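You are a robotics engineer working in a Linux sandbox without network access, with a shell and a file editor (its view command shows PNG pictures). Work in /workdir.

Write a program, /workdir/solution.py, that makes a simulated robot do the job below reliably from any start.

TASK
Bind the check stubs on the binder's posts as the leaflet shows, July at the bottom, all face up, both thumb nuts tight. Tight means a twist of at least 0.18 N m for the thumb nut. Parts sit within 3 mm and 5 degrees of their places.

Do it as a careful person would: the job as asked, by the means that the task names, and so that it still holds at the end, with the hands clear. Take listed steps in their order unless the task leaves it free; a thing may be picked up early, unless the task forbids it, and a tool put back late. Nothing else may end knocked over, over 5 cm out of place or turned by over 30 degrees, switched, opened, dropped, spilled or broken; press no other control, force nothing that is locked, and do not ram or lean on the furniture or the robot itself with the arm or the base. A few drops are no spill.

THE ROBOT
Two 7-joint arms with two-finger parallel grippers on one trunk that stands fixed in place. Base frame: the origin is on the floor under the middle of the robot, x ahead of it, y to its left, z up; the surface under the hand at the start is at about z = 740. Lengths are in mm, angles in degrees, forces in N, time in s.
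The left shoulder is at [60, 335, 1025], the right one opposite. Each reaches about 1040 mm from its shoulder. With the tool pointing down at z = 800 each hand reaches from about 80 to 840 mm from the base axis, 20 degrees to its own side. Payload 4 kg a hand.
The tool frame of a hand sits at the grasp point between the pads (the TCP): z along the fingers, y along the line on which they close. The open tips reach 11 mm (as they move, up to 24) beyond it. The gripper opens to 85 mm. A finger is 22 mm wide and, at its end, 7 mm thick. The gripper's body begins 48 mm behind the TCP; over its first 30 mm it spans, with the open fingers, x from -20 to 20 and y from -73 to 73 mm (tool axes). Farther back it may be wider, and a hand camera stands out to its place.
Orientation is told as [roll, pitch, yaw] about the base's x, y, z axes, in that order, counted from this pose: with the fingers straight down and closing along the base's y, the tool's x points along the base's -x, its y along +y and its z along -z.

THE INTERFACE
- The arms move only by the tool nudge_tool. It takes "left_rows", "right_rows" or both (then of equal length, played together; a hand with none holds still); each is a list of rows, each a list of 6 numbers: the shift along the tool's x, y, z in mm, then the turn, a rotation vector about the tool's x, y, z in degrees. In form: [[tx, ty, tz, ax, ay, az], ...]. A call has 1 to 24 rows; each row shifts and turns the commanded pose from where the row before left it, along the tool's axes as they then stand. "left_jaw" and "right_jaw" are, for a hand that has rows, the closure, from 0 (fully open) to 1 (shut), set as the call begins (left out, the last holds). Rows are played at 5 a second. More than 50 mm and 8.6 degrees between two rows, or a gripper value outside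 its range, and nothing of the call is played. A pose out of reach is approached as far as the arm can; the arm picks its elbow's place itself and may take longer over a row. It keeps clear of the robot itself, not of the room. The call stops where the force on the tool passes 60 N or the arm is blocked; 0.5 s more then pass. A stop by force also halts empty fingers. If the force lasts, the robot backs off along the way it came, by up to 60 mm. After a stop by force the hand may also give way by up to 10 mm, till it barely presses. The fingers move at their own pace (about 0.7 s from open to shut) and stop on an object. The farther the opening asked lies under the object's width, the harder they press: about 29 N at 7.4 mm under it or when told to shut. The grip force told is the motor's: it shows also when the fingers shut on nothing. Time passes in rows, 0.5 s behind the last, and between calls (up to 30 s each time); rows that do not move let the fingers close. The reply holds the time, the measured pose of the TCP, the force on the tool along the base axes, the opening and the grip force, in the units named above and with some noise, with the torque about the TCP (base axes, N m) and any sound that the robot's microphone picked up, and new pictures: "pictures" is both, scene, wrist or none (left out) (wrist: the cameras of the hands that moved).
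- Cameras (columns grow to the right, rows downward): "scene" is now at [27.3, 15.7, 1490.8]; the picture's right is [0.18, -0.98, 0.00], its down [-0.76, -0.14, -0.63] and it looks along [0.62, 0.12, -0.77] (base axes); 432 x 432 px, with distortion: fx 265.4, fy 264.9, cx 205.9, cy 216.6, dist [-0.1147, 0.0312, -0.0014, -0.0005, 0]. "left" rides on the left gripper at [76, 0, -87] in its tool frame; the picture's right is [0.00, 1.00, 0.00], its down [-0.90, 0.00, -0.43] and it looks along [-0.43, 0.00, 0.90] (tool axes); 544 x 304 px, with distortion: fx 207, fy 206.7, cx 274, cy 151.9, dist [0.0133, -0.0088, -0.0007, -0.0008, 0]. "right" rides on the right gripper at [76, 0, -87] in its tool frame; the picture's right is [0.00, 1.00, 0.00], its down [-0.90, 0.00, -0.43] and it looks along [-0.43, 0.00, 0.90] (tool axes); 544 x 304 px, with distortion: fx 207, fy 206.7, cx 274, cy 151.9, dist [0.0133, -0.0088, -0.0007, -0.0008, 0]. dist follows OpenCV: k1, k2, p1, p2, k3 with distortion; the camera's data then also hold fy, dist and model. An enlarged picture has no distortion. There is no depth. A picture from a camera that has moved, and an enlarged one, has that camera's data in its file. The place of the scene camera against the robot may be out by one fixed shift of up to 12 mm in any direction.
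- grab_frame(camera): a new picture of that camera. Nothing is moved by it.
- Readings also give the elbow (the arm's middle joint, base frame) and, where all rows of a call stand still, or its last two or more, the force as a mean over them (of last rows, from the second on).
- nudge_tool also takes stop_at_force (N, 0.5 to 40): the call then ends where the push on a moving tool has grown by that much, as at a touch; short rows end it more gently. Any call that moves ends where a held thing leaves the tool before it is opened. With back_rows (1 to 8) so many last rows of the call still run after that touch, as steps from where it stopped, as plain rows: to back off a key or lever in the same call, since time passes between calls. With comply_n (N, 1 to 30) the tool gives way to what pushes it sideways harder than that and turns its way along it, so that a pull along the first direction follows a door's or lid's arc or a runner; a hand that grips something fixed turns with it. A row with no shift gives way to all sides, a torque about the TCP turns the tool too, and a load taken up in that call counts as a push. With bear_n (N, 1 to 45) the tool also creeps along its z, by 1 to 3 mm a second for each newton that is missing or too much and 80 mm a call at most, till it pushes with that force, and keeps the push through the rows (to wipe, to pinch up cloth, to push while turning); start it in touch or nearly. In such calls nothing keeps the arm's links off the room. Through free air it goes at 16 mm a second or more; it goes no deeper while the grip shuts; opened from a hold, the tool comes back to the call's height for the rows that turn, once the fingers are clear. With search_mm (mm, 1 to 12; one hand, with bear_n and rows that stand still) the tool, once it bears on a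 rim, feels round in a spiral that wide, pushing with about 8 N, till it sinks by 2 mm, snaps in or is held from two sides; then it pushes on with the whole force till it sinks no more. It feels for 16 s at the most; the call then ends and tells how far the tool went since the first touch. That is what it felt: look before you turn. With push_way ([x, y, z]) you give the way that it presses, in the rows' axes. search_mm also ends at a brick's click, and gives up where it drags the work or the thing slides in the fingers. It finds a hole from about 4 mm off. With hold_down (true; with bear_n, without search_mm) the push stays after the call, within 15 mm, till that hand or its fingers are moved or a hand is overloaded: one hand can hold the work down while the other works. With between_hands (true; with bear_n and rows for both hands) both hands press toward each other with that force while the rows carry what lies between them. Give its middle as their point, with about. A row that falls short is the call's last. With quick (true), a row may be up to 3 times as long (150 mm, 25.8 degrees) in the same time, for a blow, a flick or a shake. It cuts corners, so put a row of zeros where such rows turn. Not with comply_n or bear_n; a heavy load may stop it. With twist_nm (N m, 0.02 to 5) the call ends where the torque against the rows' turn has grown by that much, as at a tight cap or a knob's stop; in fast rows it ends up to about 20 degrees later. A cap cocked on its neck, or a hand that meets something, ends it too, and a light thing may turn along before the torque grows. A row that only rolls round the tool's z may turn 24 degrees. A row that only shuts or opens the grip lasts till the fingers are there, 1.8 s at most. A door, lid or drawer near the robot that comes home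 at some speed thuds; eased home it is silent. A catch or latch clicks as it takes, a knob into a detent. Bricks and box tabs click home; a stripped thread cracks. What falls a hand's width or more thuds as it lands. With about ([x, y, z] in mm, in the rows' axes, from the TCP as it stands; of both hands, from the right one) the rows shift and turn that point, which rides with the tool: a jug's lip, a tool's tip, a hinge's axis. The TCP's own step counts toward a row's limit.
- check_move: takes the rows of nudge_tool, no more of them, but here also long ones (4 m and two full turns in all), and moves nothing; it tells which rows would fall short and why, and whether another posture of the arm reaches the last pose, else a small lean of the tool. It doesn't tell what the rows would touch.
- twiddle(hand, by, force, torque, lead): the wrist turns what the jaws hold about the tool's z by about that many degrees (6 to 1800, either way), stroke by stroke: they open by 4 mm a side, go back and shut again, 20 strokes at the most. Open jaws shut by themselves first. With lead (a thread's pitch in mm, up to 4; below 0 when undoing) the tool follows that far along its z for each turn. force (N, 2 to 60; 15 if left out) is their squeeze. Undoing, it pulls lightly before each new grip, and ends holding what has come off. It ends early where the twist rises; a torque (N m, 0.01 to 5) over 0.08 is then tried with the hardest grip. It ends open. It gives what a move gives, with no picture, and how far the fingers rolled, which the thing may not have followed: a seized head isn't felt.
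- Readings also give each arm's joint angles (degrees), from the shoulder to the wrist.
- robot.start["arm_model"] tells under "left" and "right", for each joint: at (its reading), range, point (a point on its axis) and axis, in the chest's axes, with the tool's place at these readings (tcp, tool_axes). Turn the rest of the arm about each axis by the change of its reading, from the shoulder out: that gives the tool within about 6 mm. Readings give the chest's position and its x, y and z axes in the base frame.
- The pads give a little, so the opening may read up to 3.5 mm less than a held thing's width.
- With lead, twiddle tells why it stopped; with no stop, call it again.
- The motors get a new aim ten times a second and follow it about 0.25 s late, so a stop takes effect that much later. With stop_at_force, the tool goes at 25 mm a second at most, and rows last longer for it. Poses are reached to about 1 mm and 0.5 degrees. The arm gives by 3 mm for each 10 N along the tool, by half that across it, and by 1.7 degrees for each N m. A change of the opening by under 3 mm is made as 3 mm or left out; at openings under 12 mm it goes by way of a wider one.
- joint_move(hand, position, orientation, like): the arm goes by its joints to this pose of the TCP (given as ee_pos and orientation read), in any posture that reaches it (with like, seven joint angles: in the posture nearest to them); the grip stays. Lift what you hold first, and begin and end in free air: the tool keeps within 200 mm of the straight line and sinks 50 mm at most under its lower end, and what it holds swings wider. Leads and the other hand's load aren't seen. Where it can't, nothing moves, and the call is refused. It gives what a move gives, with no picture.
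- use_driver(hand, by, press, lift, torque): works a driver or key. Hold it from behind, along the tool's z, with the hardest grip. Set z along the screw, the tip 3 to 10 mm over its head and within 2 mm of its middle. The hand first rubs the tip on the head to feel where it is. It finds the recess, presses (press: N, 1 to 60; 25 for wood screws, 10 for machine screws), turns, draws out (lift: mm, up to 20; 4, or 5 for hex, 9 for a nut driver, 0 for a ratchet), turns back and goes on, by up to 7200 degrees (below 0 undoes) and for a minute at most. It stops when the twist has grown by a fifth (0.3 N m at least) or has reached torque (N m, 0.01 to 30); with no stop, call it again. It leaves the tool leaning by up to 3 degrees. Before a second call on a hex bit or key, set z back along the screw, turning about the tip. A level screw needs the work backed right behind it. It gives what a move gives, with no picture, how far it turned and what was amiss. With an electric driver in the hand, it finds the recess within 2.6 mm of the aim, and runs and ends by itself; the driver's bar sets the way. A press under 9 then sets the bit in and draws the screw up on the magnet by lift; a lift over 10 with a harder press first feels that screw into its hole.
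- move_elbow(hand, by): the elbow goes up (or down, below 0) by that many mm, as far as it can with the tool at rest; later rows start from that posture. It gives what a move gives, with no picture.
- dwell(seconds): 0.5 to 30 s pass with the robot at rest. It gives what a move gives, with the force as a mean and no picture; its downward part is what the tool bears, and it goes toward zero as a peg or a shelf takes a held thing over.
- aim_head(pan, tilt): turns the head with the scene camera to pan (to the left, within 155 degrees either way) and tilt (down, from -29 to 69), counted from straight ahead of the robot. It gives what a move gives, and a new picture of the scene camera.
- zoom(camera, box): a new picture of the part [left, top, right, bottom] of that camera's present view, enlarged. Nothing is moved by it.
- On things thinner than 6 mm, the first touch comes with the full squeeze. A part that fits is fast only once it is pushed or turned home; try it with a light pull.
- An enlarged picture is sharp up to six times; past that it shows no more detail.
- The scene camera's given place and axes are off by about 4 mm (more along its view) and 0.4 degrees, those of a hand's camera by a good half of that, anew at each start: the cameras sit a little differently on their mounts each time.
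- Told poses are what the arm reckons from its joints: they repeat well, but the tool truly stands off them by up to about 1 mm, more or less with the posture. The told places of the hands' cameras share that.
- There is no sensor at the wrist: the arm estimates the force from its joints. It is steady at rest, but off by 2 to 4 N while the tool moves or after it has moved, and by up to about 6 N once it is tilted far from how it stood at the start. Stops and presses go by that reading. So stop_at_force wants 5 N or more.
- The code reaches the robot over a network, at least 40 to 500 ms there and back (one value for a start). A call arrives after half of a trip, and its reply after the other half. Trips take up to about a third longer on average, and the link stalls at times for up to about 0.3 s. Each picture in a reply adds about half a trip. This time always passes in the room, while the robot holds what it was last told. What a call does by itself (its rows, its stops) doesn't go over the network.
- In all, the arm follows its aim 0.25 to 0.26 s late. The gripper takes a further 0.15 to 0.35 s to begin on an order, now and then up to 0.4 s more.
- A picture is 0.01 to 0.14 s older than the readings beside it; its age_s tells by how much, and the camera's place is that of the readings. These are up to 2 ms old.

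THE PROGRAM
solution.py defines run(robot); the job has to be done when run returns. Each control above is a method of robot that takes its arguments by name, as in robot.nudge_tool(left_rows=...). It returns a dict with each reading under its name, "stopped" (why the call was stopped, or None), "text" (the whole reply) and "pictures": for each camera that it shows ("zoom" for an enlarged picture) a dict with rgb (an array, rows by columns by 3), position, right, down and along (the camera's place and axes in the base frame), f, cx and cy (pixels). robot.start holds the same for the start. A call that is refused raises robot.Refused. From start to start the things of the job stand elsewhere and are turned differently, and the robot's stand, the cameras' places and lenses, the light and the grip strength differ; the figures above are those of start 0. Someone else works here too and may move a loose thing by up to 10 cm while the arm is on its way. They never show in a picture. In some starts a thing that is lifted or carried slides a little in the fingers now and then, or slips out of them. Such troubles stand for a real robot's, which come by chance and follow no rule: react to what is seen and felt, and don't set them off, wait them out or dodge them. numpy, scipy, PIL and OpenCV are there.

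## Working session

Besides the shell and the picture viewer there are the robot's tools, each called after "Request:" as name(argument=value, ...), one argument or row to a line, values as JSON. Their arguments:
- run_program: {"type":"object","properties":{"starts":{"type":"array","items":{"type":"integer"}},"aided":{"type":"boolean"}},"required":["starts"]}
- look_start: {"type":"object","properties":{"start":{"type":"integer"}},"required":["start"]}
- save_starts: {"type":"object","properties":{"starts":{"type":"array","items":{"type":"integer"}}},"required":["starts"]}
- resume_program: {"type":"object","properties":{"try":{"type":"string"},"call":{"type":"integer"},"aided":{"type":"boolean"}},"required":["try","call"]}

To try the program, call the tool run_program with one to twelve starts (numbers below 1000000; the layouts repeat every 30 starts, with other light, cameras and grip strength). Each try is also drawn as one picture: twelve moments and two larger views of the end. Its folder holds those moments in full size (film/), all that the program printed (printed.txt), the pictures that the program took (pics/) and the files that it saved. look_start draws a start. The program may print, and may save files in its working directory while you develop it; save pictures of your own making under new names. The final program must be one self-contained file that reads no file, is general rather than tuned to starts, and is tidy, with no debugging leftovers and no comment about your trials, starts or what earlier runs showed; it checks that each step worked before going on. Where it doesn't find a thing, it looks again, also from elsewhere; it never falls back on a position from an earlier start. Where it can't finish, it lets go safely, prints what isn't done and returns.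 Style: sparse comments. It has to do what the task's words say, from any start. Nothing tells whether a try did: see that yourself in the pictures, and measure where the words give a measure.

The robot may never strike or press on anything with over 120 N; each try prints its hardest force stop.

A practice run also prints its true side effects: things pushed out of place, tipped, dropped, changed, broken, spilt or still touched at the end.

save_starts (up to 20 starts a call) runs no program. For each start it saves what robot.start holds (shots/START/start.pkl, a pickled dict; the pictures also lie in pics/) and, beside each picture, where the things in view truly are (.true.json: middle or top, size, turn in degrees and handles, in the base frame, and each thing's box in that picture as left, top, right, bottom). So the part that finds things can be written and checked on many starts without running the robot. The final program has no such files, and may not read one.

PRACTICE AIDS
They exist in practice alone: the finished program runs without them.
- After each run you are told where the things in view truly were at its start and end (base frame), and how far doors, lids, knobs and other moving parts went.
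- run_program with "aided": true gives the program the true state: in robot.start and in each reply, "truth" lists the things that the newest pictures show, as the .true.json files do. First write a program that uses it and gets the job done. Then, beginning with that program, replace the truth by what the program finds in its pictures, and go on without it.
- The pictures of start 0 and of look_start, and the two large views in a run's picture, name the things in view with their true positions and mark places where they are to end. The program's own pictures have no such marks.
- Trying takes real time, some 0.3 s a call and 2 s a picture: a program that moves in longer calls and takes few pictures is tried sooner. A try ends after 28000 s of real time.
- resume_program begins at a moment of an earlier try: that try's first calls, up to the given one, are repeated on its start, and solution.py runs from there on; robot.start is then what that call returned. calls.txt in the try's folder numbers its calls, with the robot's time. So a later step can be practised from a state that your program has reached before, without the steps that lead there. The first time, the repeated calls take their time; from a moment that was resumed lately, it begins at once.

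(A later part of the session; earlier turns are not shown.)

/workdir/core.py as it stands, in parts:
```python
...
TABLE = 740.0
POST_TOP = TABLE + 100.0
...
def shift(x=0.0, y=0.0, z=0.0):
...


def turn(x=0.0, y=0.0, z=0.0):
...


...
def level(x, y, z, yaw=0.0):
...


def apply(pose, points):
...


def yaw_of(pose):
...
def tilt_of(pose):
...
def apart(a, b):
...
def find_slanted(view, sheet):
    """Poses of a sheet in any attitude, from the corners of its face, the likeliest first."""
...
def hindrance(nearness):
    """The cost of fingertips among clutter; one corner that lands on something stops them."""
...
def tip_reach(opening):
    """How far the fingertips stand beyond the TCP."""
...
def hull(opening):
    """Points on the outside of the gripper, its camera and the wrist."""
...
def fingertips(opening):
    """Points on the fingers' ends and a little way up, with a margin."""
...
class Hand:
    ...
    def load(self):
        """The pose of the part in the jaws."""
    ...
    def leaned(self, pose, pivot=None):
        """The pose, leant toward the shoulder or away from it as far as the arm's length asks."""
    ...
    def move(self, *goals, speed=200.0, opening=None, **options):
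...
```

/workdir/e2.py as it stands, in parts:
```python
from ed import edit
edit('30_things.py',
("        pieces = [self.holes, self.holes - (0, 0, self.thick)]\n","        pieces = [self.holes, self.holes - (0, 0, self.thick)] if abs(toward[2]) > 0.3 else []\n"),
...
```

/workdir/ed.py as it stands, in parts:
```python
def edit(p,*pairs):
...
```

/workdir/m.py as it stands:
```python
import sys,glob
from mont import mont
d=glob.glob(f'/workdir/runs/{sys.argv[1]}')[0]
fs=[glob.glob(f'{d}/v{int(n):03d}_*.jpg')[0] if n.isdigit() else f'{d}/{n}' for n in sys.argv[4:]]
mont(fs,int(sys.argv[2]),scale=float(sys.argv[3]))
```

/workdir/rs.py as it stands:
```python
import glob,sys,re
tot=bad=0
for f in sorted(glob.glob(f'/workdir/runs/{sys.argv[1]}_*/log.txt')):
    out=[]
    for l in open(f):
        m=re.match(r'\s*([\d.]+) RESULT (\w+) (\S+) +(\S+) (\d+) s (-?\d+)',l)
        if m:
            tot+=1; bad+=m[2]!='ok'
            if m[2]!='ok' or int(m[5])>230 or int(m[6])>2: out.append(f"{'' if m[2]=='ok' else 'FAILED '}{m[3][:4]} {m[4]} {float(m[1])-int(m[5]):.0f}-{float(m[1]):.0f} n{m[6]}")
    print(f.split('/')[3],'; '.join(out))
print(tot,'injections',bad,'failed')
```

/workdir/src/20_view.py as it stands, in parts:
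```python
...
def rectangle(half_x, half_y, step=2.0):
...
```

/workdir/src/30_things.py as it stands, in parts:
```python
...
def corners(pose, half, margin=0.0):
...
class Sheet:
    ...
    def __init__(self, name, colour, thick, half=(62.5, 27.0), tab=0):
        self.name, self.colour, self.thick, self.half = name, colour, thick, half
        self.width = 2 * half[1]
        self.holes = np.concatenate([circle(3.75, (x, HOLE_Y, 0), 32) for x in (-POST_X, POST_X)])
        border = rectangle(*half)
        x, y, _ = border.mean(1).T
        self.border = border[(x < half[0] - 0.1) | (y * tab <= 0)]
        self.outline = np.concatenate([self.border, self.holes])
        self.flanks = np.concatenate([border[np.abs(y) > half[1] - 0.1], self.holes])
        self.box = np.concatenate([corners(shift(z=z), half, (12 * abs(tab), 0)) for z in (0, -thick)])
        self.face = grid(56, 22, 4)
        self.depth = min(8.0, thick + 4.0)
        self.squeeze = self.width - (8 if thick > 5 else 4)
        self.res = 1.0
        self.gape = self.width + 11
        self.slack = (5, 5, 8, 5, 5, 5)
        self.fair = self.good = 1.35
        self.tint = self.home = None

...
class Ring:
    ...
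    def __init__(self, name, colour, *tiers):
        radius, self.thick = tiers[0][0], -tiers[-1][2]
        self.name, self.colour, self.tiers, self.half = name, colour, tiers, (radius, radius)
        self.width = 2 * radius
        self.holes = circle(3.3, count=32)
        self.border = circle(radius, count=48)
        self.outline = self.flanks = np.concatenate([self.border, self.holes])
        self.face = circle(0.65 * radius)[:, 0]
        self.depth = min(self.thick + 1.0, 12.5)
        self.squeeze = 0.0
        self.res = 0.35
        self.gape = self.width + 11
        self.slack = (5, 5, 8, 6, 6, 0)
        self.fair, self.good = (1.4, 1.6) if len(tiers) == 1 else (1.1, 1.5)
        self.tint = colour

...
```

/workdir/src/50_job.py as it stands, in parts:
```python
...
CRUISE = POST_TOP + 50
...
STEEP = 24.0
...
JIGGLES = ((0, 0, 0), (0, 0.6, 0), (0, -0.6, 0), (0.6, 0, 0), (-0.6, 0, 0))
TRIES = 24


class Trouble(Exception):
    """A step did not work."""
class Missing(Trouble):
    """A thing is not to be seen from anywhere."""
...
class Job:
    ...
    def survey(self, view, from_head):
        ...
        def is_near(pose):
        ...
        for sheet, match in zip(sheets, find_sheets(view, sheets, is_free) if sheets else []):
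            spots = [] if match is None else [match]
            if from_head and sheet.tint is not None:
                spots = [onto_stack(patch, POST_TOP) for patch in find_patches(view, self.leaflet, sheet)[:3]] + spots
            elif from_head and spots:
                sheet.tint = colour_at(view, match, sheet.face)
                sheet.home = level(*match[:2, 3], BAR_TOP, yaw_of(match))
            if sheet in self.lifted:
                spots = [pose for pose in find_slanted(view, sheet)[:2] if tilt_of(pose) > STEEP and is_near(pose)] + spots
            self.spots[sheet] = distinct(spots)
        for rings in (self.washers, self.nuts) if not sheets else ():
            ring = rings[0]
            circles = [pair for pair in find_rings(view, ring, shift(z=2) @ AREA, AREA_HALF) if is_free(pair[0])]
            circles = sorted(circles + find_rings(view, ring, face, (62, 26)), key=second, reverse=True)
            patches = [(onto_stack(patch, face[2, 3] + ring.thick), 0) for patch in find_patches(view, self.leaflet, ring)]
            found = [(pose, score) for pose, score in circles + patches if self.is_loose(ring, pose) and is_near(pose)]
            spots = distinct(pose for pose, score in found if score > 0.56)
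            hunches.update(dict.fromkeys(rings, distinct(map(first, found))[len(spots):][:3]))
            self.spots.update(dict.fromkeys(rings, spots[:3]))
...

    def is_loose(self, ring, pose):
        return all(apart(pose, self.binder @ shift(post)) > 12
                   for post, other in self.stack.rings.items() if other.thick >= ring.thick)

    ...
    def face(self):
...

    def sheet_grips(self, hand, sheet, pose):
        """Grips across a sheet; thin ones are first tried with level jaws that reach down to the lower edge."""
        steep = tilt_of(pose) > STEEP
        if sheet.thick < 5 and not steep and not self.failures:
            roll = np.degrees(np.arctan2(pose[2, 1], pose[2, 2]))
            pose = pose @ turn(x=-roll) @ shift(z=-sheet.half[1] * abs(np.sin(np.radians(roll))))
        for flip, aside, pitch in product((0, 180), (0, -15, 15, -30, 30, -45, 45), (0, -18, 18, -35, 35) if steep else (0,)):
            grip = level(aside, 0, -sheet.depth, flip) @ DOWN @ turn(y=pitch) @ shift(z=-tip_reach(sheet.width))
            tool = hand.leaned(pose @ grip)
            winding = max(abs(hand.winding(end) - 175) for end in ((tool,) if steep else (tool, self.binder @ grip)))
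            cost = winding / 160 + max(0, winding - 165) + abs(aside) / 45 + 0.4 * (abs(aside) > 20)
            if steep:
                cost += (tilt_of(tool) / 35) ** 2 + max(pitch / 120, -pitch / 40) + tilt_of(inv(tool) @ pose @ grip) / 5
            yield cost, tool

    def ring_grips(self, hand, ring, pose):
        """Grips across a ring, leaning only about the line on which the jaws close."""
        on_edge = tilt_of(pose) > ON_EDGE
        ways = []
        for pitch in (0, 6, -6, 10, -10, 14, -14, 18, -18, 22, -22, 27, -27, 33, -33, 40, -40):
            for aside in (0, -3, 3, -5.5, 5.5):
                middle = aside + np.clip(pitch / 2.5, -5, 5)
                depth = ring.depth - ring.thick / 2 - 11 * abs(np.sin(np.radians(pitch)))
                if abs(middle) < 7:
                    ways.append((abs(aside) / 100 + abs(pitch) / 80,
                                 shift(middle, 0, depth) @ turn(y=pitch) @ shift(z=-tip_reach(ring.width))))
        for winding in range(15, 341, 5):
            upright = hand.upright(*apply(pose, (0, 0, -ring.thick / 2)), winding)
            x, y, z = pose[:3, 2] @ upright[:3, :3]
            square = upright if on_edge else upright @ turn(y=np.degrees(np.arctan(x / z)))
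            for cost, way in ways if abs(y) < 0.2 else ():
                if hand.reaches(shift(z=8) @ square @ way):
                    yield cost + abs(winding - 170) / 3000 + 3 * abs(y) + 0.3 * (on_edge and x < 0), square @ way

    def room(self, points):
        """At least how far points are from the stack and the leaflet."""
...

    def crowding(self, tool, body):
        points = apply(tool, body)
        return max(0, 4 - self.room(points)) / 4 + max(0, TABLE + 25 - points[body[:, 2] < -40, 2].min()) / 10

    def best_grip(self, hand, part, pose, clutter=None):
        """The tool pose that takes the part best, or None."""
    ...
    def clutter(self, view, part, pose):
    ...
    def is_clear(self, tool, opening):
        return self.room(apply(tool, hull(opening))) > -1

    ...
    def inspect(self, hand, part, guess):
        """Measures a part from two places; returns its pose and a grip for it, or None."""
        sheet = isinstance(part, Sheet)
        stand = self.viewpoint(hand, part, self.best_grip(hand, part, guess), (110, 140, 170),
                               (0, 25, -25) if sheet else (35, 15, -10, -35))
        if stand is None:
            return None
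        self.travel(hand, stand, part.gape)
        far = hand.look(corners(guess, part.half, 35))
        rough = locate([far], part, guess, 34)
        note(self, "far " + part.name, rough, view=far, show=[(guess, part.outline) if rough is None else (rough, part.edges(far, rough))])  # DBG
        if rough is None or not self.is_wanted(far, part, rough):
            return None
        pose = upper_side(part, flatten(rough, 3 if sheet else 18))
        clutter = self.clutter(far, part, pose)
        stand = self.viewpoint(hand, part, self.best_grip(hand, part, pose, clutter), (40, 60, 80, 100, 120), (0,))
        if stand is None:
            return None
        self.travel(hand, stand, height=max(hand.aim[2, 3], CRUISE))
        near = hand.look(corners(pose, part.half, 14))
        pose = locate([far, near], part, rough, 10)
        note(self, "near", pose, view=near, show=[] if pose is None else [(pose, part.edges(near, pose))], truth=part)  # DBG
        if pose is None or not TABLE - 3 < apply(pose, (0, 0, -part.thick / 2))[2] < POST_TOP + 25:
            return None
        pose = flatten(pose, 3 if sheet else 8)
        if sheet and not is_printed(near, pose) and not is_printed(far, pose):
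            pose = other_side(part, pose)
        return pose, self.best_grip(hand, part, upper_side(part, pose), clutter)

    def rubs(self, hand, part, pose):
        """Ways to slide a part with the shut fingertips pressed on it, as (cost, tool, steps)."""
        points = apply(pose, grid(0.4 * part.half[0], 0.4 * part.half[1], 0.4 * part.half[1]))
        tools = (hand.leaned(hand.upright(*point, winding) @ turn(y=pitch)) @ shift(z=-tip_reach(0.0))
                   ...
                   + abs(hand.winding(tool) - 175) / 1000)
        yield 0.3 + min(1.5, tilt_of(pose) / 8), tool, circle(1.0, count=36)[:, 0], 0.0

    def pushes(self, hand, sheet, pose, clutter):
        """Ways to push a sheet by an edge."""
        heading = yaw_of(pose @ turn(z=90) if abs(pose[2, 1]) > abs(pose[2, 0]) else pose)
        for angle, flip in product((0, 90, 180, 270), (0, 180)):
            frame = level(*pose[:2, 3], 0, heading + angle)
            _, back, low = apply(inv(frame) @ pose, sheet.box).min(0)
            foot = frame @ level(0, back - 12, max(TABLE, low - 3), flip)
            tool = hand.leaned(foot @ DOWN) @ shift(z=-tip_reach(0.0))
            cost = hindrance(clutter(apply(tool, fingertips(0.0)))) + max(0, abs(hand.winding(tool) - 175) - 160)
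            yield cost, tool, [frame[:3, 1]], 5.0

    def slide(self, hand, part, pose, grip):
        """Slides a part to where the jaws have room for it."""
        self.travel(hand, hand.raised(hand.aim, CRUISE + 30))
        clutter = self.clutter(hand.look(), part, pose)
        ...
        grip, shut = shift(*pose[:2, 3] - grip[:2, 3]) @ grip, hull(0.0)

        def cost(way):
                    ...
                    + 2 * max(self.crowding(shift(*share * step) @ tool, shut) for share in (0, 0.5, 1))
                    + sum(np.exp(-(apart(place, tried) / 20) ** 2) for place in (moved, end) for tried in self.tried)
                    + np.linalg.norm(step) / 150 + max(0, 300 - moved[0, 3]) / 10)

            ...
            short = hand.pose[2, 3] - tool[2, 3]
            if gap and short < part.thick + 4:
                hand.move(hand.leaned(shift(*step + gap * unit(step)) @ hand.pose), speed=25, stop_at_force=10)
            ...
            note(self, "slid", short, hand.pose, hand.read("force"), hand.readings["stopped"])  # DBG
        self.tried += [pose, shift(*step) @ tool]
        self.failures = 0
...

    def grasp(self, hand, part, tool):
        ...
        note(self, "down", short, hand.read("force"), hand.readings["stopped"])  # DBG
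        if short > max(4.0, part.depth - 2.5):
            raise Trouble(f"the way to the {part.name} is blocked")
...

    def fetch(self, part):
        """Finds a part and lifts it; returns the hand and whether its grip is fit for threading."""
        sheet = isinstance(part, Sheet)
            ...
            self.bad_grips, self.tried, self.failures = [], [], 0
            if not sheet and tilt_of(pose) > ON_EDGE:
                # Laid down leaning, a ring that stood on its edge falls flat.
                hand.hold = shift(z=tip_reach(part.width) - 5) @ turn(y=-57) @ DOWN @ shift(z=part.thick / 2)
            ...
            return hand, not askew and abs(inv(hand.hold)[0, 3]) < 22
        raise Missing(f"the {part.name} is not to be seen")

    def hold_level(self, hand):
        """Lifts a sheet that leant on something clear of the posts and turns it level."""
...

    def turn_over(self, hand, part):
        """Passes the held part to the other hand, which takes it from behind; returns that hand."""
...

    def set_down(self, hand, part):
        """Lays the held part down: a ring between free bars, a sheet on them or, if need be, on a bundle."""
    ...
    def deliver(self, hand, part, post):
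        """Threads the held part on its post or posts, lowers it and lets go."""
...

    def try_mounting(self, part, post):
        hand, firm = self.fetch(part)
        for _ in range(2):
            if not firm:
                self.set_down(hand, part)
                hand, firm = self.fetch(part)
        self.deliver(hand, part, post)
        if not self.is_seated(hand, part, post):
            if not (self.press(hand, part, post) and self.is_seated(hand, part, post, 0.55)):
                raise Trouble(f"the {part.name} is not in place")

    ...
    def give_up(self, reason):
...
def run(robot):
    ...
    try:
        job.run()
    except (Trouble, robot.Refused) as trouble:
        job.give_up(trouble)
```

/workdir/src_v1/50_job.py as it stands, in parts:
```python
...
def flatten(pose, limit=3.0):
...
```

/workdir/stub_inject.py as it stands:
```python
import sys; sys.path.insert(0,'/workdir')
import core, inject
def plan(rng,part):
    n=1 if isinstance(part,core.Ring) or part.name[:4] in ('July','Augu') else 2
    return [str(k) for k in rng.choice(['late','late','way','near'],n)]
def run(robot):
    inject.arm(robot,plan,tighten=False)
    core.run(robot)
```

```bash
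cd /workdir && cat > e1.py <<'EOF'
from ed import edit
edit('30_things.py',
('''        self.box = np.concatenate([corners(shift(z=z), half, (12 * abs(tab), 0)) for z in (0, -thick)])
''','''        rim = rectangle(half[0] + 12 * abs(tab), half[1], 4)[:, 0]
        self.box = np.concatenate([rim, rim - (0, 0, thick)])
'''))
edit('50_job.py',
(('    def sheet_grips(','    def ring_grips('),'''    def sheet_grips(self, hand, sheet, pose):
        """Grips across a sheet. A thin one off its bars is pinched with a corner of the pads."""
        steep, thin = tilt_of(pose) > STEEP, sheet.thick < 5
        on_bars = tilt_of(pose) < 3 and abs(pose[2, 3] - sheet.thick - BAR_TOP) < 4 and not self.failures
        corner = thin and not steep and not on_bars and sheet in self.lifted
        roll = np.degrees(np.arctan2(pose[2, 1], pose[2, 2]))
        if steep or self.failures or not thin:
            roll -= np.clip(roll, -35, 35)
        pose = pose @ turn(x=-roll) @ shift(z=-sheet.half[1] * abs(np.sin(np.radians(roll))))
        pitches = (0, -18, 18, -35, 35) if steep else (-15, 15) if corner else (0,)
        for flip, aside, pitch in product((0, 180), (0, -15, 15, -30, 30, -45, 45), pitches):
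            grip = level(aside, 0, 3 * corner - sheet.depth, flip) @ DOWN @ turn(y=pitch) @ shift(z=-tip_reach(sheet.width))
            tool = hand.leaned(pose @ grip)
            winding = max(abs(hand.winding(end) - 175) for end in ((tool,) if pitch or steep else (tool, self.binder @ grip)))
            cost = winding / 160 + max(0, winding - 165) + abs(aside) / 45 + 0.4 * (abs(aside) > 20)
            if steep or corner:
                cost += (tilt_of(tool) / 35) ** 2 + max(pitch / 120, -pitch / 40) + tilt_of(inv(tool) @ pose @ grip) / 5
            yield cost, tool

'''),
('''        yield 0.3 + min(1.5, tilt_of(pose) / 8), tool''','''        yield 0.3 + min(1.5, tilt_of(pose) / 8) + max(0, tilt_of(pose) - 45) / 5, tool'''),
(('    def pushes(','    def slide('),'''    def pushes(self, hand, sheet, pose, clutter):
        """Ways to push a sheet by an edge, or to swing it by an end."""
        heading = yaw_of(pose @ turn(z=90) if abs(pose[2, 1]) > abs(pose[2, 0]) else pose)
        for angle, aside, flip in product((0, 90, 180, 270), (0, -62, 62), (0, 180)):
            frame = level(*pose[:2, 3], 0, heading + angle) @ shift(aside)
            points = apply(inv(frame) @ pose, sheet.box)
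            _, y, z = points[np.abs(points[:, 0]) < 11].T
            if len(y):
                height = z[y < y.min() + 10].max() - 6
                tool = hand.leaned(frame @ level(0, y.min() - 12, height, flip) @ DOWN) @ shift(z=-tip_reach(0.0))
                cost = hindrance(clutter(apply(tool, fingertips(0.0)))) * np.clip((TABLE + 28 - height) / 14, 0, 1)
                yield cost + abs(aside) / 150 + max(0, abs(hand.winding(tool) - 175) - 160), tool, [frame[:3, 1]], 5.0

'''),
('for place in (moved, end) for tried in self.tried)','for place in (tool, moved, end) for tried in self.tried) / 2'),
('if gap and short < part.thick + 4:','if gap and short < 7:'),
('self.tried += [pose, shift(*step) @ tool]','self.tried += [pose, tool, shift(*step) @ tool]'),
('if short > max(4.0, part.depth - 2.5):','if short > max(part.depth - 2.5, part.depth - part.thick + 2.5, 4.0):'),
('"""Finds a part and lifts it; returns the hand and whether its grip is fit for threading."""',
 '"""Finds a part and lifts it; returns the hand, how good its grip is and whether the part is face up."""'),
(('''            if not sheet and tilt_of(pose) > ON_EDGE:
                # Laid''','''        raise Missing(f"the {part.name} is not to be seen")'''),'''            return hand, self.judge(hand, part, pose, short), pose[2, 2] > 0
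'''),
(('    def hold_level(','    def turn_over('),'''    def judge(self, hand, part, pose, short):
        """How good a new grip is. A part that was leaning is readied for being laid down."""
        sheet = isinstance(part, Sheet)
        if not sheet and tilt_of(pose) > ON_EDGE:
            # Laid down leaning, a ring that stood on its edge falls flat.
            hand.hold = shift(z=tip_reach(part.width) - 5) @ turn(y=-57) @ DOWN @ shift(z=part.thick / 2)
            return POOR
        if sheet and tilt_of(pose) > STEEP:
            lifted = shift(z=CRUISE + 20 - hand.load[2, 3]) @ hand.load
            stopped = hand.move(*(hand.leaned(place @ inv(hand.hold)) for place in (lifted, flatten(lifted, 90))), speed=100)
            if stopped:
                raise Trouble(stopped)
            return POOR
        askew = part.thick < 5 and (short > 3 or abs(pose[2, 1]) > 0.07) if sheet else tilt_of(pose) > 4
        return FAIR if askew or abs(inv(hand.hold)[0, 3]) > 22 else FIRM

'''),
(('    def try_mounting(','        self.deliver(hand, part, post)'),'''    def try_mounting(self, part, post):
        for needed in (FIRM, FIRM, FAIR, FAIR, FAIR):
            hand, grip, face_up = self.fetch(part)
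            if grip >= needed and face_up:
                break
            self.set_down(self.turn_over(hand, part) if grip >= needed else hand, part)
        else:
            raise Trouble(f"no good grip on the {part.name}")
'''),
('TRIES = 24\n','TRIES = 24\nPOOR, FAIR, FIRM = range(3)\n'),
)
EOF
python3 e1.py; grep -n "\.box" src/*.py; grep -n "grip\[0, 3\]\|hold)\[0, 3\]" src/*.py
```

```text
src/30_things.py:26:        self.box = np.concatenate([rim, rim - (0, 0, thick)])
src/35_survey.py:160:                    low = apply(pose, sheet.box)[:, 2].min() - TABLE
src/35_survey.py:207:        rims = view.cast(plane, apply(inv(plane) @ pose, part.box))
src/50_job.py:369:            points = apply(inv(frame) @ pose, sheet.box)
src/50_job.py:472:        return FAIR if askew or abs(inv(hand.hold)[0, 3]) > 22 else FIRM
src/50_job.py:483:        aside, depth = (np.copysign(30, grip[0, 3]), part.depth) if sheet else (0, 7)
```

```bash
cd /workdir && cat > e1.py <<'EOF'
from ed import edit
edit('30_things.py',
('''        self.depth = min(8.0, thick + 4.0)
''','''        self.depth = min(8.0, thick + 4.0)
        self.leeway = 5.5 if thick > 5 else 6.5
'''),
('''        self.depth = min(self.thick + 1.0, 12.5)
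''','''        self.depth = min(self.thick + 1.0, 12.5)
        self.leeway = self.depth - 2.5
'''))
edit('50_job.py',
('if short > max(part.depth - 2.5, part.depth - part.thick + 2.5, 4.0):','if short > part.leeway:'),
('((tool,) if pitch or steep else','((tool,) if steep else'),
('''        askew = part.thick < 5 and (short > 3 or abs(pose[2, 1]) > 0.07) if sheet else tilt_of(pose) > 4
''','''        pinched = short > 3 or abs(pose[2, 1]) > 0.07 or tilt_of(hand.hold) > 12
        askew = part.thick < 5 and pinched if sheet else tilt_of(pose) > 4
'''),
('''                spots = [pose for pose in find_slanted(view, sheet)[:2] if tilt_of(pose) > STEEP and is_near(pose)] + spots
''','''                spots = [pose for pose in find_slanted(view, sheet)[:2]
                         if tilt_of(pose) > STEEP and is_near(pose) and self.is_borne(sheet, pose)] + spots
'''),
('''    def is_loose(self, ring, pose):''','''    def is_borne(self, part, pose):
        """Whether a part at this pose is at a height where something can bear it."""
        top = POST_TOP + 25 if apart(pose, self.face()) < 130 else TABLE + 70
        return TABLE - 3 < apply(pose, (0, 0, -part.thick / 2))[2] < top

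    def is_loose(self, ring, pose):'''),
('if pose is None or not TABLE - 3 < apply(pose, (0, 0, -part.thick / 2))[2] < POST_TOP + 25:','if pose is None or not self.is_borne(part, pose):'),
('''    except (Trouble, robot.Refused) as trouble:
        job.give_up(trouble)''','''    except Exception as trouble:
        job.give_up(trouble)'''),
)
EOF
python3 e1.py; python3 build.py; python3 sh.py 035_start5 0 2000 | tail -12; grep -n "force stop\|hardest" runs/035_start5/printed.txt | head; tail -5 runs/035_start5/printed.txt | cut -c1-300
```

```text
264 S49 n51[417 231 772 -20 5] down-2.1 shut54.0 low RESULT ok August way 68 s 0 troubles n59[375 -177 763 -93 0] down-0.9 shut54.0 INJECT September stubs late T[514 -49 745 -20 0]
356 S63 n65[514 -48 751 -20 0] down-1.0 shut54.0 RESULT ok Septem late 54 s 0 troubles INJECT September stubs late T[483 -11 755 -21 21]
407 S69 n71[482 -12 760 -21 21] PUSH72[-70 27] short-0.6 T[405 13 749 -21 9]
468 n77[405 12 750 -22 0] down-1.3 shut54.0 low RESULT ok Septem late 115 s 1 troubles n85[472 196 753 -87 0] down-1.5 shut54.0 INJECT third quarter divider late T[475 117 751 5 168]
550 f89- f90- S91 n93[470 115 752 -175 11] down2.9 shut53.2 handed set n96[368 -176 754 87 0] down-1.9 shut54.0 RESULT ok third  late 136 s 0 troubles INJECT third quarter divider way T[397 -137 754 -21 1]
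684 f100- f101- S102 n104[391 -134 753 -22 0] down-1.2 shut54.7 "stopped in row 4 (right hand): held thin" T[395 -136 754 -24 1]
758 f108- f109- S110 n112[389 -133 753 -24 1] down-1.7 shut54.0 set n114[368 -176 753 -94 1] down-2.3 shut54.0 low press RESULT ok third  way 225 s 1 troubles n125[472 350 762 -89 0] down-1.4 shut54.0 INJECT October stubs way T[473 182 756 -22 8]
940 S130 n132[476 182 761 -22 7] down-1.0 shut54.0 set n134[466 196 763 -87 1] down-1.5 shut54.0 RESULT ok Octobe way 72 s 0 troubles INJECT October stubs way T[476 88 767 -4 74]
1015 S138 S139 n141[] S142 f143- f144- S145 n147[477 94 768 -5 75] PUSH148[15 -1] short-0.3 T[498 90 768 8 75]
1154 f153- S154 S155 f156- S157 n159[] S160 "stopped in row 9 (left hand): force on t" T[498 90 767 8 75]
1261 f165- S166 S167 f168- S169 SHORT "arm fell short" T[498 90 767 8 75]
1331 SHORT f173- S174 S175 f176- S177
```

```bash
cd /workdir && python3 lg.py 035_start5 1180 1265 | cut -c1-300 | tail -22; ls runs/035_start5 | grep -E "v1(47|48|58|59|60|61|62)_.*jpg"; python3 m.py 035_start5 2 1 147 148 158 159
```

```text
1194 survey [0 0 0 2 1 1 1 1 1] v155
1205 far October stubs - v156
1221 survey [0 0 0 2 1 0 1 1 1] v157
1227 far October stubs [242 310 776 -90.4 10.6] v158
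1230 near - v159
1249 survey [0 0 0 2 2 1 1 1 1] v160
1257 far October stubs [499 92.1 766 7.35 75.2] v161
1261 PRINT stopped in row 9 (left hand): the force on the tool passed its limit at 60 N
1261 TROUBLE   TRUE [498 90.0 767 8.00 75]
v147_near.jpg
v148_drag.jpg
v158_far.jpg
v159_near.jpg
v160_survey.jpg
v161_far.jpg
v162_seated.jpg
```

View /workdir/pics/a.png

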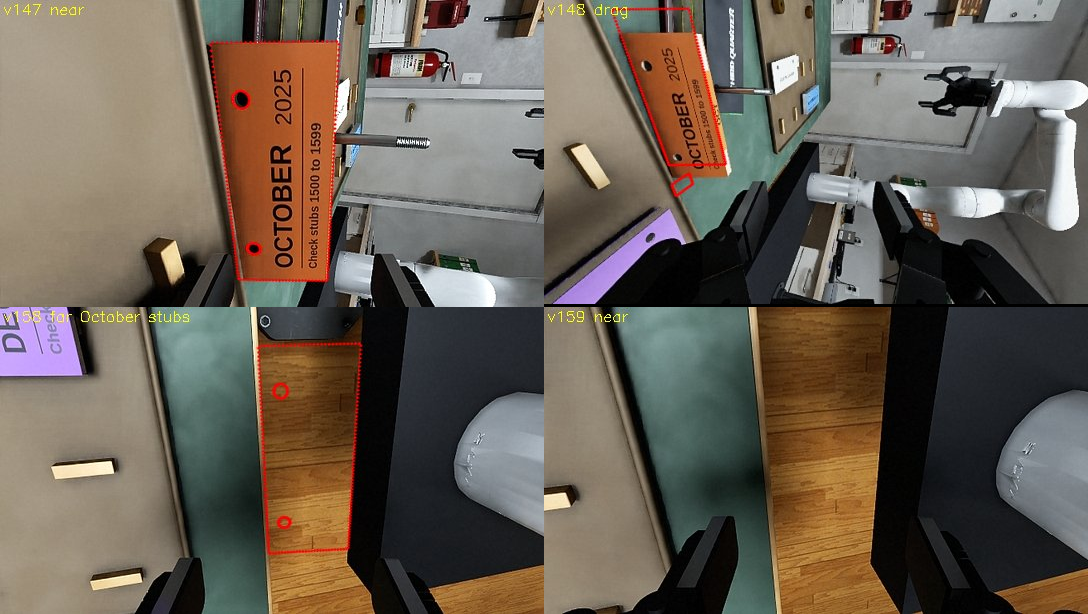

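```bash
cd /workdir && cat > e1.py <<'EOF'
from ed import edit
edit('50_job.py',
('''    def crowding(self, tool, body):
        points = apply(tool, body)
        return max(0, 4 - self.room(points)) / 4 + max(0, TABLE + 25 - points[body[:, 2] < -40, 2].min()) / 10
''','''    def crowding(self, tool, body):
        """Grows from 0 as the gripper's body comes near the stack, the leaflet or what lies on the table."""
        points = apply(tool, body)
        return max(0, 4 - self.room(points)) / 4 + max(0, TABLE + 25 - points[body[:, 2] < -40, 2].min()) / 10
'''),
('return self.room(apply(tool, hull(opening))) > -1','return self.crowding(tool, hull(opening)) < 1.25'),
)
EOF
python3 e1.py; python3 build.py; cp stub_inject.py solution.py
nproc; free -g | head -2
```

```text
2
               total        used        free      shared  buff/cache   available
Mem:               3           0           3           0           0           3
```

Request:
run_program(
  starts=[13,17,8,5,27,9,23,28],
  aided=true,
)

```text
start 13: the program ran to its end; ended at 3380 s after 2178 calls; force stops 0; side effects: stub sep was dropped, not set down; stub oct was dropped, not set down; stub aug was dropped, not set down; stub dec was dropped, not set down; stub jul was dropped, not set down; picture: runs/037_start13/film.png
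truly, at the start (base frame, mm): binder back middle [449.0, -85.0, 790.0], turned -78.0 degrees; july stub bundle middle [471.0, -451.0, 757.0], turned -86.0 degrees; august stub bundle middle [378.0, 250.0, 757.0], turned -90.0 degrees; september stub bundle middle [373.0, -300.0, 757.0], turned -90.0 degrees; third quarter divider middle [470.0, 90.0, 753.0], turned -87.0 degrees; october stub bundle middle [470.0, 250.0, 757.0], turned -89.0 degrees; november stub bundle middle [379.0, -454.0, 757.0], turned -89.0 degrees; december stub bundle middle [378.0, 96.0, 757.0], turned -93.0 degrees; fourth quarter divider middle [466.0, -303.0, 753.0], turned -86.0 degrees; binder cover middle [562.0, 250.0, 754.0], turned -90.0 degrees; post washer middle [605.0, 204.0, 747.0], turned 59.0 degrees; post washer middle [631.0, 115.0, 743.0], turned 55.0 degrees; thumb nut middle [592.0, -345.0, 751.0], turned -140.0 degrees; thumb nut middle [540.0, -485.0, 751.0], turned -75.0 degrees; right stub tray middle [468.0, -377.0, 746.0], turned -88.0 degrees; left stub tray middle [470.0, 170.0, 746.0], turned -90.0 degrees
truly, at the end (base frame, mm): binder back middle [450.0, -84.0, 790.0], turned -78.0 degrees; july stub bundle middle [450.0, -84.0, 753.0], turned -79.0 degrees; august stub bundle middle [450.0, -84.0, 764.0], turned -79.0 degrees; september stub bundle middle [450.0, -85.0, 775.0], turned -79.0 degrees; third quarter divider middle [451.0, -90.0, 782.0], turned -79.0 degrees; october stub bundle middle [450.0, -84.0, 788.0], turned -78.0 degrees; november stub bundle middle [450.0, -84.0, 799.0], turned -78.0 degrees; december stub bundle middle [450.0, -84.0, 810.0], turned -78.0 degrees; fourth quarter divider middle [451.0, -90.0, 817.0], turned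 -78.0 degrees; binder cover middle [450.0, -84.0, 820.0], turned -78.0 degrees; post washer middle [474.0, -120.0, 825.0], turned 19.0 degrees; post washer middle [457.0, -42.0, 825.0], turned 40.0 degrees; thumb nut middle [457.0, -42.0, 840.0], turned -91.0 degrees; thumb nut middle [474.0, -120.0, 840.0], turned 52.0 degrees; right stub tray middle [468.0, -377.0, 746.0], turned -88.0 degrees; left stub tray middle [470.0, 170.0, 746.0], turned -90.0 degrees

start 17: the program ran to its end; ended at 3192 s after 1803 calls; force stops 0; side effects: stub dec was dropped, not set down; stub sep was dropped, not set down; stub jul was dropped, not set down; picture: runs/037_start17/film.png
truly, at the start (base frame, mm): binder back middle [502.0, 54.0, 790.0], turned 46.0 degrees; july stub bundle middle [500.0, -296.0, 757.0], turned -93.0 degrees; august stub bundle middle [428.0, 400.0, 757.0], turned -90.0 degrees; september stub bundle middle [422.0, -134.0, 757.0], turned -97.0 degrees; third quarter divider middle [520.0, 240.0, 753.0], turned -87.0 degrees; october stub bundle middle [520.0, 400.0, 757.0], turned -89.0 degrees; november stub bundle middle [408.0, -287.0, 757.0], turned -96.0 degrees; december stub bundle middle [428.0, 246.0, 757.0], turned -93.0 degrees; fourth quarter divider middle [513.0, -148.0, 753.0], turned -93.0 degrees; binder cover middle [612.0, 400.0, 754.0], turned -90.0 degrees; post washer middle [636.0, 237.0, 747.0], turned 31.0 degrees; post washer middle [691.0, 265.0, 743.0], turned 55.0 degrees; thumb nut middle [644.0, -140.0, 751.0], turned 44.0 degrees; thumb nut middle [580.0, -206.0, 751.0], turned 21.0 degrees; right stub tray middle [506.0, -222.0, 746.0], turned -95.0 degrees; left stub tray middle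 [520.0, 320.0, 746.0], turned -90.0 degrees
truly, at the end (base frame, mm): binder back middle [486.0, 39.0, 790.0], turned 52.0 degrees; july stub bundle middle [486.0, 39.0, 753.0], turned 52.0 degrees; august stub bundle middle [486.0, 38.0, 764.0], turned 52.0 degrees; september stub bundle middle [486.0, 39.0, 775.0], turned 52.0 degrees; third quarter divider middle [616.0, 30.0, 741.0], turned 79.0 degrees; october stub bundle middle [486.0, 38.0, 786.0], turned 53.0 degrees; november stub bundle middle [486.0, 38.0, 797.0], turned 53.0 degrees; december stub bundle middle [486.0, 39.0, 808.0], turned 53.0 degrees; fourth quarter divider middle [491.0, 44.0, 815.0], turned 53.0 degrees; binder cover middle [487.0, 39.0, 818.0], turned 52.0 degrees; post washer middle [498.0, 80.0, 823.0], turned 78.0 degrees; thumb nut middle [449.0, 17.0, 840.0], turned 73.0 degrees; thumb nut middle [463.0, -3.0, 827.0], turned -29.0 degrees; left stub tray middle [520.0, 321.0, 746.0], turned -90.0 degrees; right stub tray middle [506.0, -223.0, 746.0], turned -95.0 degrees
GAVE UP thumb nut the thumb nut is not to be seen

start 8: the program ran to its end; ended at 1207 s after 680 calls; force stops 0; side effects: none; picture: runs/037_start8/film.png
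truly, at the start (base frame, mm): binder back middle [522.0, -64.0, 790.0], turned -81.0 degrees; july stub bundle middle [498.0, -409.0, 757.0], turned -90.0 degrees; august stub bundle middle [418.0, 286.0, 757.0], turned -92.0 degrees; september stub bundle middle [411.0, -252.0, 757.0], turned -94.0 degrees; third quarter divider middle [504.0, 122.0, 753.0], turned -89.0 degrees; october stub bundle middle [510.0, 282.0, 757.0], turned -91.0 degrees; november stub bundle middle [406.0, -406.0, 757.0], turned -93.0 degrees; december stub bundle middle [412.0, 132.0, 757.0], turned -95.0 degrees; fourth quarter divider middle [503.0, -261.0, 753.0], turned -90.0 degrees; binder cover middle [602.0, 279.0, 754.0], turned -92.0 degrees; post washer middle [741.0, 210.0, 743.0], turned 85.0 degrees; post washer middle [699.0, 228.0, 743.0], turned -65.0 degrees; thumb nut middle [601.0, -214.0, 751.0], turned -36.0 degrees; thumb nut middle [555.0, -416.0, 751.0], turned 88.0 degrees; right stub tray middle [500.0, -335.0, 746.0], turned -92.0 degrees; left stub tray middle [507.0, 202.0, 746.0], turned -92.0 degrees
truly, at the end (base frame, mm): binder back middle [523.0, -69.0, 790.0], turned -80.0 degrees; july stub bundle middle [523.0, -70.0, 753.0], turned -79.0 degrees; august stub bundle middle [524.0, -68.0, 764.0], turned -80.0 degrees; september stub bundle middle [523.0, -69.0, 775.0], turned -80.0 degrees; october stub bundle middle [510.0, 282.0, 758.0], turned -91.0 degrees; november stub bundle middle [406.0, -406.0, 757.0], turned -93.0 degrees; december stub bundle middle [416.0, 130.0, 760.0], turned -90.0 degrees; fourth quarter divider middle [473.0, -261.0, 752.0], turned -99.0 degrees; binder cover middle [602.0, 279.0, 755.0], turned -92.0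 degrees; post washer middle [741.0, 210.0, 743.0], turned 85.0 degrees; post washer middle [699.0, 228.0, 743.0], turned -65.0 degrees; thumb nut middle [601.0, -214.0, 751.0], turned -36.0 degrees; thumb nut middle [555.0, -416.0, 751.0], turned 88.0 degrees; right stub tray middle [500.0, -335.0, 746.0], turned -92.0 degrees; left stub tray middle [507.0, 202.0, 748.0], turned -92.0 degrees
GAVE UP third quarter divider the third quarter divider is not to be seen

start 5: the program ran to its end; ended at 3390 s after 1799 calls; force stops 0; side effects: stub sep was dropped, not set down; stub jul was dropped, not set down; stub nov was dropped, not set down; stub dec was dropped, not set down; stub oct was dropped, not set down; picture: runs/037_start5/film.png
truly, at the start (base frame, mm): binder back middle [523.0, 31.0, 790.0], turned -21.0 degrees; july stub bundle middle [464.0, -334.0, 757.0], turned -89.0 degrees; august stub bundle middle [378.0, 350.0, 757.0], turned -90.0 degrees; september stub bundle middle [376.0, -178.0, 757.0], turned -93.0 degrees; third quarter divider middle [470.0, 190.0, 753.0], turned -87.0 degrees; october stub bundle middle [470.0, 350.0, 757.0], turned -89.0 degrees; november stub bundle middle [372.0, -332.0, 757.0], turned -92.0 degrees; december stub bundle middle [378.0, 196.0, 757.0], turned -93.0 degrees; fourth quarter divider middle [468.0, -186.0, 753.0], turned -89.0 degrees; binder cover middle [562.0, 350.0, 754.0], turned -90.0 degrees; post washer middle [546.0, 196.0, 747.0], turned 90.0 degrees; post washer middle [653.0, 250.0, 743.0], turned 40.0 degrees; thumb nut middle [579.0, -175.0, 751.0], turned -57.0 degrees; thumb nut middle [578.0, -359.0, 751.0], turned -125.0 degrees; right stub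 tray middle [466.0, -260.0, 746.0], turned -91.0 degrees; left stub tray middle [470.0, 270.0, 746.0], turned -90.0 degrees
truly, at the end (base frame, mm): binder back middle [523.0, 31.0, 790.0], turned -21.0 degrees; july stub bundle middle [523.0, 32.0, 753.0], turned -21.0 degrees; august stub bundle middle [523.0, 32.0, 764.0], turned -21.0 degrees; september stub bundle middle [524.0, 31.0, 775.0], turned -20.0 degrees; third quarter divider middle [530.0, 29.0, 782.0], turned -20.0 degrees; october stub bundle middle [523.0, 31.0, 788.0], turned -21.0 degrees; november stub bundle middle [523.0, 30.0, 799.0], turned -21.0 degrees; december stub bundle middle [523.0, 31.0, 810.0], turned -21.0 degrees; fourth quarter divider middle [512.0, -62.0, 741.0], turned -10.0 degrees; binder cover middle [562.0, 350.0, 754.0], turned -90.0 degrees; post washer middle [546.0, 196.0, 747.0], turned 90.0 degrees; thumb nut middle [572.0, -170.0, 752.0], turned -55.0 degrees; thumb nut middle [575.0, -354.0, 751.0], turned -124.0 degrees; left stub tray middle [470.0, 270.0, 746.0], turned -90.0 degrees; right stub tray middle [461.0, -257.0, 747.0], turned -90.0 degrees
GAVE UP fourth quarter divider too many tries

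start 27: the program ran to its end; ended at 4823 s after 2197 calls; force stops 0; side effects: stub sep was dropped, not set down; stub jul was dropped, not set down; stub oct was dropped, not set down; stub dec was dropped, not set down; stub nov was dropped, not set down; picture: runs/037_start27/film.png
truly, at the start (base frame, mm): binder back middle [493.0, 54.0, 790.0], turned 147.0 degrees; july stub bundle middle [477.0, -295.0, 757.0], turned -82.0 degrees; august stub bundle middle [381.0, 385.0, 757.0], turned -87.0 degrees; september stub bundle middle [369.0, -152.0, 757.0], turned -86.0 degrees; third quarter divider middle [481.0, 229.0, 753.0], turned -84.0 degrees; october stub bundle middle [473.0, 389.0, 757.0], turned -86.0 degrees; november stub bundle middle [386.0, -305.0, 757.0], turned -85.0 degrees; december stub bundle middle [388.0, 231.0, 757.0], turned -90.0 degrees; fourth quarter divider middle [461.0, -148.0, 753.0], turned -82.0 degrees; binder cover middle [565.0, 393.0, 754.0], turned -87.0 degrees; post washer middle [600.0, 310.0, 747.0], turned 174.0 degrees; post washer middle [615.0, 259.0, 747.0], turned 165.0 degrees; thumb nut middle [559.0, -167.0, 751.0], turned -73.0 degrees; thumb nut middle [579.0, -230.0, 751.0], turned 123.0 degrees; right stub tray middle [469.0, -221.0, 746.0], turned -84.0 degrees; binder leaflet middle [784.0, 99.0, 873.0], turned -96.0 degrees
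truly, at the end (base frame, mm): binder back middle [492.0, 53.0, 790.0], turned 147.0 degrees; july stub bundle middle [493.0, 54.0, 753.0], turned 147.0 degrees; august stub bundle middle [493.0, 53.0, 764.0], turned 148.0 degrees; september stub bundle middle [493.0, 53.0, 775.0], turned 147.0 degrees; third quarter divider middle [488.0, 57.0, 782.0], turned 147.0 degrees; october stub bundle middle [493.0, 54.0, 788.0], turned 147.0 degrees; november stub bundle middle [493.0, 53.0, 799.0], turned 147.0 degrees; december stub bundle middle [492.0, 53.0, 810.0], turned 147.0 degrees; fourth quarter divider middle [487.0, 56.0, 817.0], turned 147.0 degrees; binder cover middle [492.0, 53.0, 820.0], turned 147.0 degrees; post washer middle [518.0, 18.0, 825.0], turned 143.0 degrees; post washer middle [450.0, 62.0, 825.0], turned 34.0 degrees; thumb nut middle [450.0, 62.0, 840.0], turned -18.0 degrees; thumb nut middle [517.0, 18.0, 840.0], turned 155.0 degrees; left stub tray middle [477.0, 310.0, 746.0], turned -87.0 degrees; right stub tray middle [469.0, -221.0, 746.0], turned -84.0 degrees
/workdir/core.py:259: RuntimeWarning: invalid value encountered in divide
  normal = along[:, ::-1] * [1, -1] / np.linalg.norm(along, axis=1, keepdims=True)

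start 9: the program ran to its end; ended at 3617 s after 1796 calls; force stops 0; side effects: stub oct was dropped, not set down; stub dec was dropped, not set down; stub sep was dropped, not set down; stub aug was dropped, not set down; stub nov was dropped, not set down; picture: runs/037_start9/film.png
truly, at the start (base frame, mm): binder back middle [479.0, 57.0, 790.0], turned 141.0 degrees; july stub bundle middle [460.0, -324.0, 757.0], turned -94.0 degrees; august stub bundle middle [369.0, 407.0, 757.0], turned -93.0 degrees; september stub bundle middle [384.0, -162.0, 757.0], turned -98.0 degrees; third quarter divider middle [454.0, 243.0, 753.0], turned -90.0 degrees; october stub bundle middle [461.0, 403.0, 757.0], turned -92.0 degrees; november stub bundle middle [368.0, -315.0, 757.0], turned -97.0 degrees; december stub bundle middle [362.0, 253.0, 757.0], turned -96.0 degrees; fourth quarter divider middle [475.0, -177.0, 753.0], turned -94.0 degrees; binder cover middle [553.0, 399.0, 754.0], turned -93.0 degrees; post washer middle [763.0, 290.0, 743.0], turned -108.0 degrees; post washer middle [644.0, 231.0, 743.0], turned 102.0 degrees; thumb nut middle [592.0, -162.0, 751.0], turned 20.0 degrees; thumb nut middle [561.0, -245.0, 751.0], turned -73.0 degrees; left stub tray middle [458.0, 323.0, 746.0], turned -93.0 degrees; right stub tray middle [467.0, -251.0, 746.0], turned -96.0 degrees
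truly, at the end (base frame, mm): binder back middle [480.0, 58.0, 790.0], turned 141.0 degrees; july stub bundle middle [480.0, 58.0, 753.0], turned 140.0 degrees; august stub bundle middle [480.0, 58.0, 764.0], turned 140.0 degrees; september stub bundle middle [481.0, 58.0, 775.0], turned 141.0 degrees; third quarter divider middle [475.0, 61.0, 782.0], turned 141.0 degrees; october stub bundle middle [480.0, 57.0, 788.0], turned 141.0 degrees; november stub bundle middle [480.0, 57.0, 799.0], turned 141.0 degrees; december stub bundle middle [480.0, 58.0, 810.0], turned 141.0 degrees; fourth quarter divider middle [476.0, 61.0, 817.0], turned 141.0 degrees; binder cover middle [480.0, 57.0, 820.0], turned 141.0 degrees; post washer middle [501.0, 20.0, 825.0], turned -137.0 degrees; post washer middle [439.0, 71.0, 825.0], turned 162.0 degrees; thumb nut middle [501.0, 20.0, 840.0], turned 43.0 degrees; thumb nut middle [439.0, 71.0, 840.0], turned -10.0 degrees; left stub tray middle [457.0, 323.0, 746.0], turned -93.0 degrees; right stub tray middle [467.0, -251.0, 746.0], turned -96.0 degrees

start 23: the program ran to its end; ended at 928 s after 547 calls; force stops 0; side effects: stub jul was dropped, not set down; stub aug was dropped, not set down; stub sep was dropped, not set down; picture: runs/037_start23/film.png
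truly, at the start (base frame, mm): binder back middle [528.0, -51.0, 790.0], turned -3.0 degrees; july stub bundle middle [520.0, -394.0, 757.0], turned -88.0 degrees; august stub bundle middle [415.0, 285.0, 757.0], turned -90.0 degrees; september stub bundle middle [428.0, -240.0, 757.0], turned -92.0 degrees; third quarter divider middle [507.0, 126.0, 753.0], turned -87.0 degrees; october stub bundle middle [507.0, 286.0, 757.0], turned -89.0 degrees; november stub bundle middle [428.0, -394.0, 757.0], turned -91.0 degrees; december stub bundle middle [415.0, 131.0, 757.0], turned -93.0 degrees; fourth quarter divider middle [520.0, -246.0, 753.0], turned -88.0 degrees; binder cover middle [599.0, 286.0, 754.0], turned -90.0 degrees; post washer middle [741.0, 255.0, 743.0], turned -26.0 degrees; post washer middle [635.0, 117.0, 747.0], turned -18.0 degrees; thumb nut middle [731.0, -295.0, 747.0], turned 161.0 degrees; thumb nut middle [603.0, -314.0, 751.0], turned -166.0 degrees; right stub tray middle [520.0, -320.0, 746.0], turned -90.0 degrees; left stub tray middle [507.0, 206.0, 746.0], turned -90.0 degrees
truly, at the end (base frame, mm): binder back middle [529.0, -51.0, 790.0], turned -3.0 degrees; july stub bundle middle [528.0, -51.0, 753.0], turned -3.0 degrees; august stub bundle middle [529.0, -52.0, 764.0], turned -3.0 degrees; september stub bundle middle [529.0, -52.0, 775.0], turned -3.0 degrees; third quarter divider middle [483.0, -105.0, 745.0], turned -4.0 degrees; october stub bundle middle [507.0, 286.0, 757.0], turned -89.0 degrees; november stub bundle middle [428.0, -394.0, 757.0], turned -91.0 degrees; december stub bundle middle [415.0, 131.0, 757.0], turned -93.0 degrees; fourth quarter divider middle [523.0, -250.0, 753.0], turned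 -87.0 degrees; binder cover middle [599.0, 286.0, 754.0], turned -90.0 degrees; post washer middle [635.0, 117.0, 747.0], turned -18.0 degrees; thumb nut middle [731.0, -295.0, 747.0], turned 161.0 degrees; thumb nut middle [603.0, -314.0, 751.0], turned -166.0 degrees; right stub tray middle [520.0, -320.0, 746.0], turned -90.0 degrees; left stub tray middle [507.0, 206.0, 746.0], turned -90.0 degrees
/workdir/core.py:259: RuntimeWarning: invalid value encountered in divide
  normal = along[:, ::-1] * [1, -1] / np.linalg.norm(along, axis=1, keepdims=True)

start 28: the program ran to its end; ended at 3463 s after 1672 calls; force stops 0; side effects: stub jul was dropped, not set down; stub sep was dropped, not set down; stub oct was dropped, not set down; stub dec was dropped, not set down; picture: runs/037_start28/film.png
truly, at the start (base frame, mm): binder back middle [487.0, 10.0, 790.0], turned 76.0 degrees; july stub bundle middle [470.0, -365.0, 757.0], turned -85.0 degrees; august stub bundle middle [378.0, 350.0, 757.0], turned -90.0 degrees; september stub bundle middle [370.0, -216.0, 757.0], turned -89.0 degrees; third quarter divider middle [470.0, 190.0, 753.0], turned -87.0 degrees; october stub bundle middle [470.0, 350.0, 757.0], turned -89.0 degrees; november stub bundle middle [378.0, -370.0, 757.0], turned -88.0 degrees; december stub bundle middle [378.0, 196.0, 757.0], turned -93.0 degrees; fourth quarter divider middle [463.0, -217.0, 753.0], turned -85.0 degrees; binder cover middle [562.0, 350.0, 754.0], turned -90.0 degrees; post washer middle [606.0, 340.0, 747.0], turned -114.0 degrees; post washer middle [640.0, 247.0, 743.0], turned -92.0 degrees; thumb nut middle [549.0, -159.0, 751.0], turned 162.0 degrees; thumb nut middle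 [535.0, -304.0, 751.0], turned -130.0 degrees; left stub tray middle [470.0, 270.0, 746.0], turned -90.0 degrees; right stub tray middle [466.0, -291.0, 746.0], turned -87.0 degrees
truly, at the end (base frame, mm): binder back middle [488.0, 10.0, 790.0], turned 75.0 degrees; july stub bundle middle [488.0, 10.0, 753.0], turned 76.0 degrees; august stub bundle middle [488.0, 11.0, 764.0], turned 74.0 degrees; september stub bundle middle [488.0, 9.0, 775.0], turned 75.0 degrees; third quarter divider middle [490.0, 15.0, 782.0], turned 75.0 degrees; october stub bundle middle [488.0, 11.0, 788.0], turned 75.0 degrees; november stub bundle middle [488.0, 11.0, 799.0], turned 75.0 degrees; december stub bundle middle [488.0, 11.0, 810.0], turned 76.0 degrees; fourth quarter divider middle [490.0, 16.0, 817.0], turned 76.0 degrees; binder cover middle [489.0, 11.0, 820.0], turned 76.0 degrees; post washer middle [463.0, -24.0, 825.0], turned -153.0 degrees; post washer middle [482.0, 53.0, 825.0], turned -66.0 degrees; thumb nut middle [483.0, 53.0, 840.0], turned -150.0 degrees; thumb nut middle [462.0, -24.0, 840.0], turned -94.0 degrees; left stub tray middle [478.0, 306.0, 746.0], turned -89.0 degrees; right stub tray middle [466.0, -291.0, 746.0], turned -87.0 degrees
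```

```bash
cd /workdir; python3 rs.py 037; grep -h "Stopped" runs/037_*/log.txt | cut -c1-200; grep -n "third" runs/037_start17/log.txt | grep -E "INJECT|RESULT"; tail -25 runs/037_start23/log.txt | cut -c1-250 | head -14
```

```text
037_start13 thum near 2616-3375 n20
037_start17 Octo near 745-1247 n5; wash way 2515-2668 n3; FAILED thum late 2847-3188 n2
037_start23 Augu late 354-612 n6
037_start27 thir near 918-1880 n4; four way 2753-4012 n14
037_start28 thir late 655-935 n0
037_start5 Nove way 1022-1216 n3; Dece near 1402-1646 n2; FAILED four late 1822-3383 n25
037_start8 Augu late 262-479 n4; FAILED thir none 764-1203 n4
037_start9 Dece near 1656-1984 n2; four late 2006-2636 n8
114 injections 3 failed
3187.7 PRINT Stopped: the thumb nut is not to be seen 
 914.3 PRINT Stopped: cannot convert float NaN to integer 
3383.0 PRINT Stopped: too many tries 
1203.0 PRINT Stopped: the third quarter divider is not to be seen 
189: 554.6 INJECT third quarter divider late 
196: 572.2 RESULT ok third  late 17 s 0 troubles 
   0.0 locate 1.29 [475.4 -104.5 746.5 176.8 13.2] 0.97 
 882.6 near - v148
   0.0 locate 0.79 [457.3 18.8 762.1 177.9 6.70] 0.99 
   0.0 locate 0.79 [457.3 18.8 762.1 177.9 6.70] 0.99 
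   0.0 locate 0.88 [464.5 18.3 778.3 2.18 19.6] 0.94 
 898.3 far third quarter divider - v149
   0.0 locate 0.72 [818.5 172.5 750.3 -175.7 6.52] 0.99 
   0.0 locate 1.73 [794.5 178.3 868.0 87.2 79.2] 0.19 
 908.2 far third quarter divider [794.5 178.3 868.0 87.2 79.2] v150
 908.2 colour [62.9 67.7 69.2] 0.19 0.19 
   0.0 locate 0.68 [785.8 179.1 863.8 -82.3 79.8] 0.18 
   0.0 locate 0.68 [785.8 179.1 863.8 -82.3 79.8] 0.18 
 914.3 PRINT Stopped: cannot convert float NaN to integer 
 914.3 PRINT Not done: putting on the third quarter divider 
```

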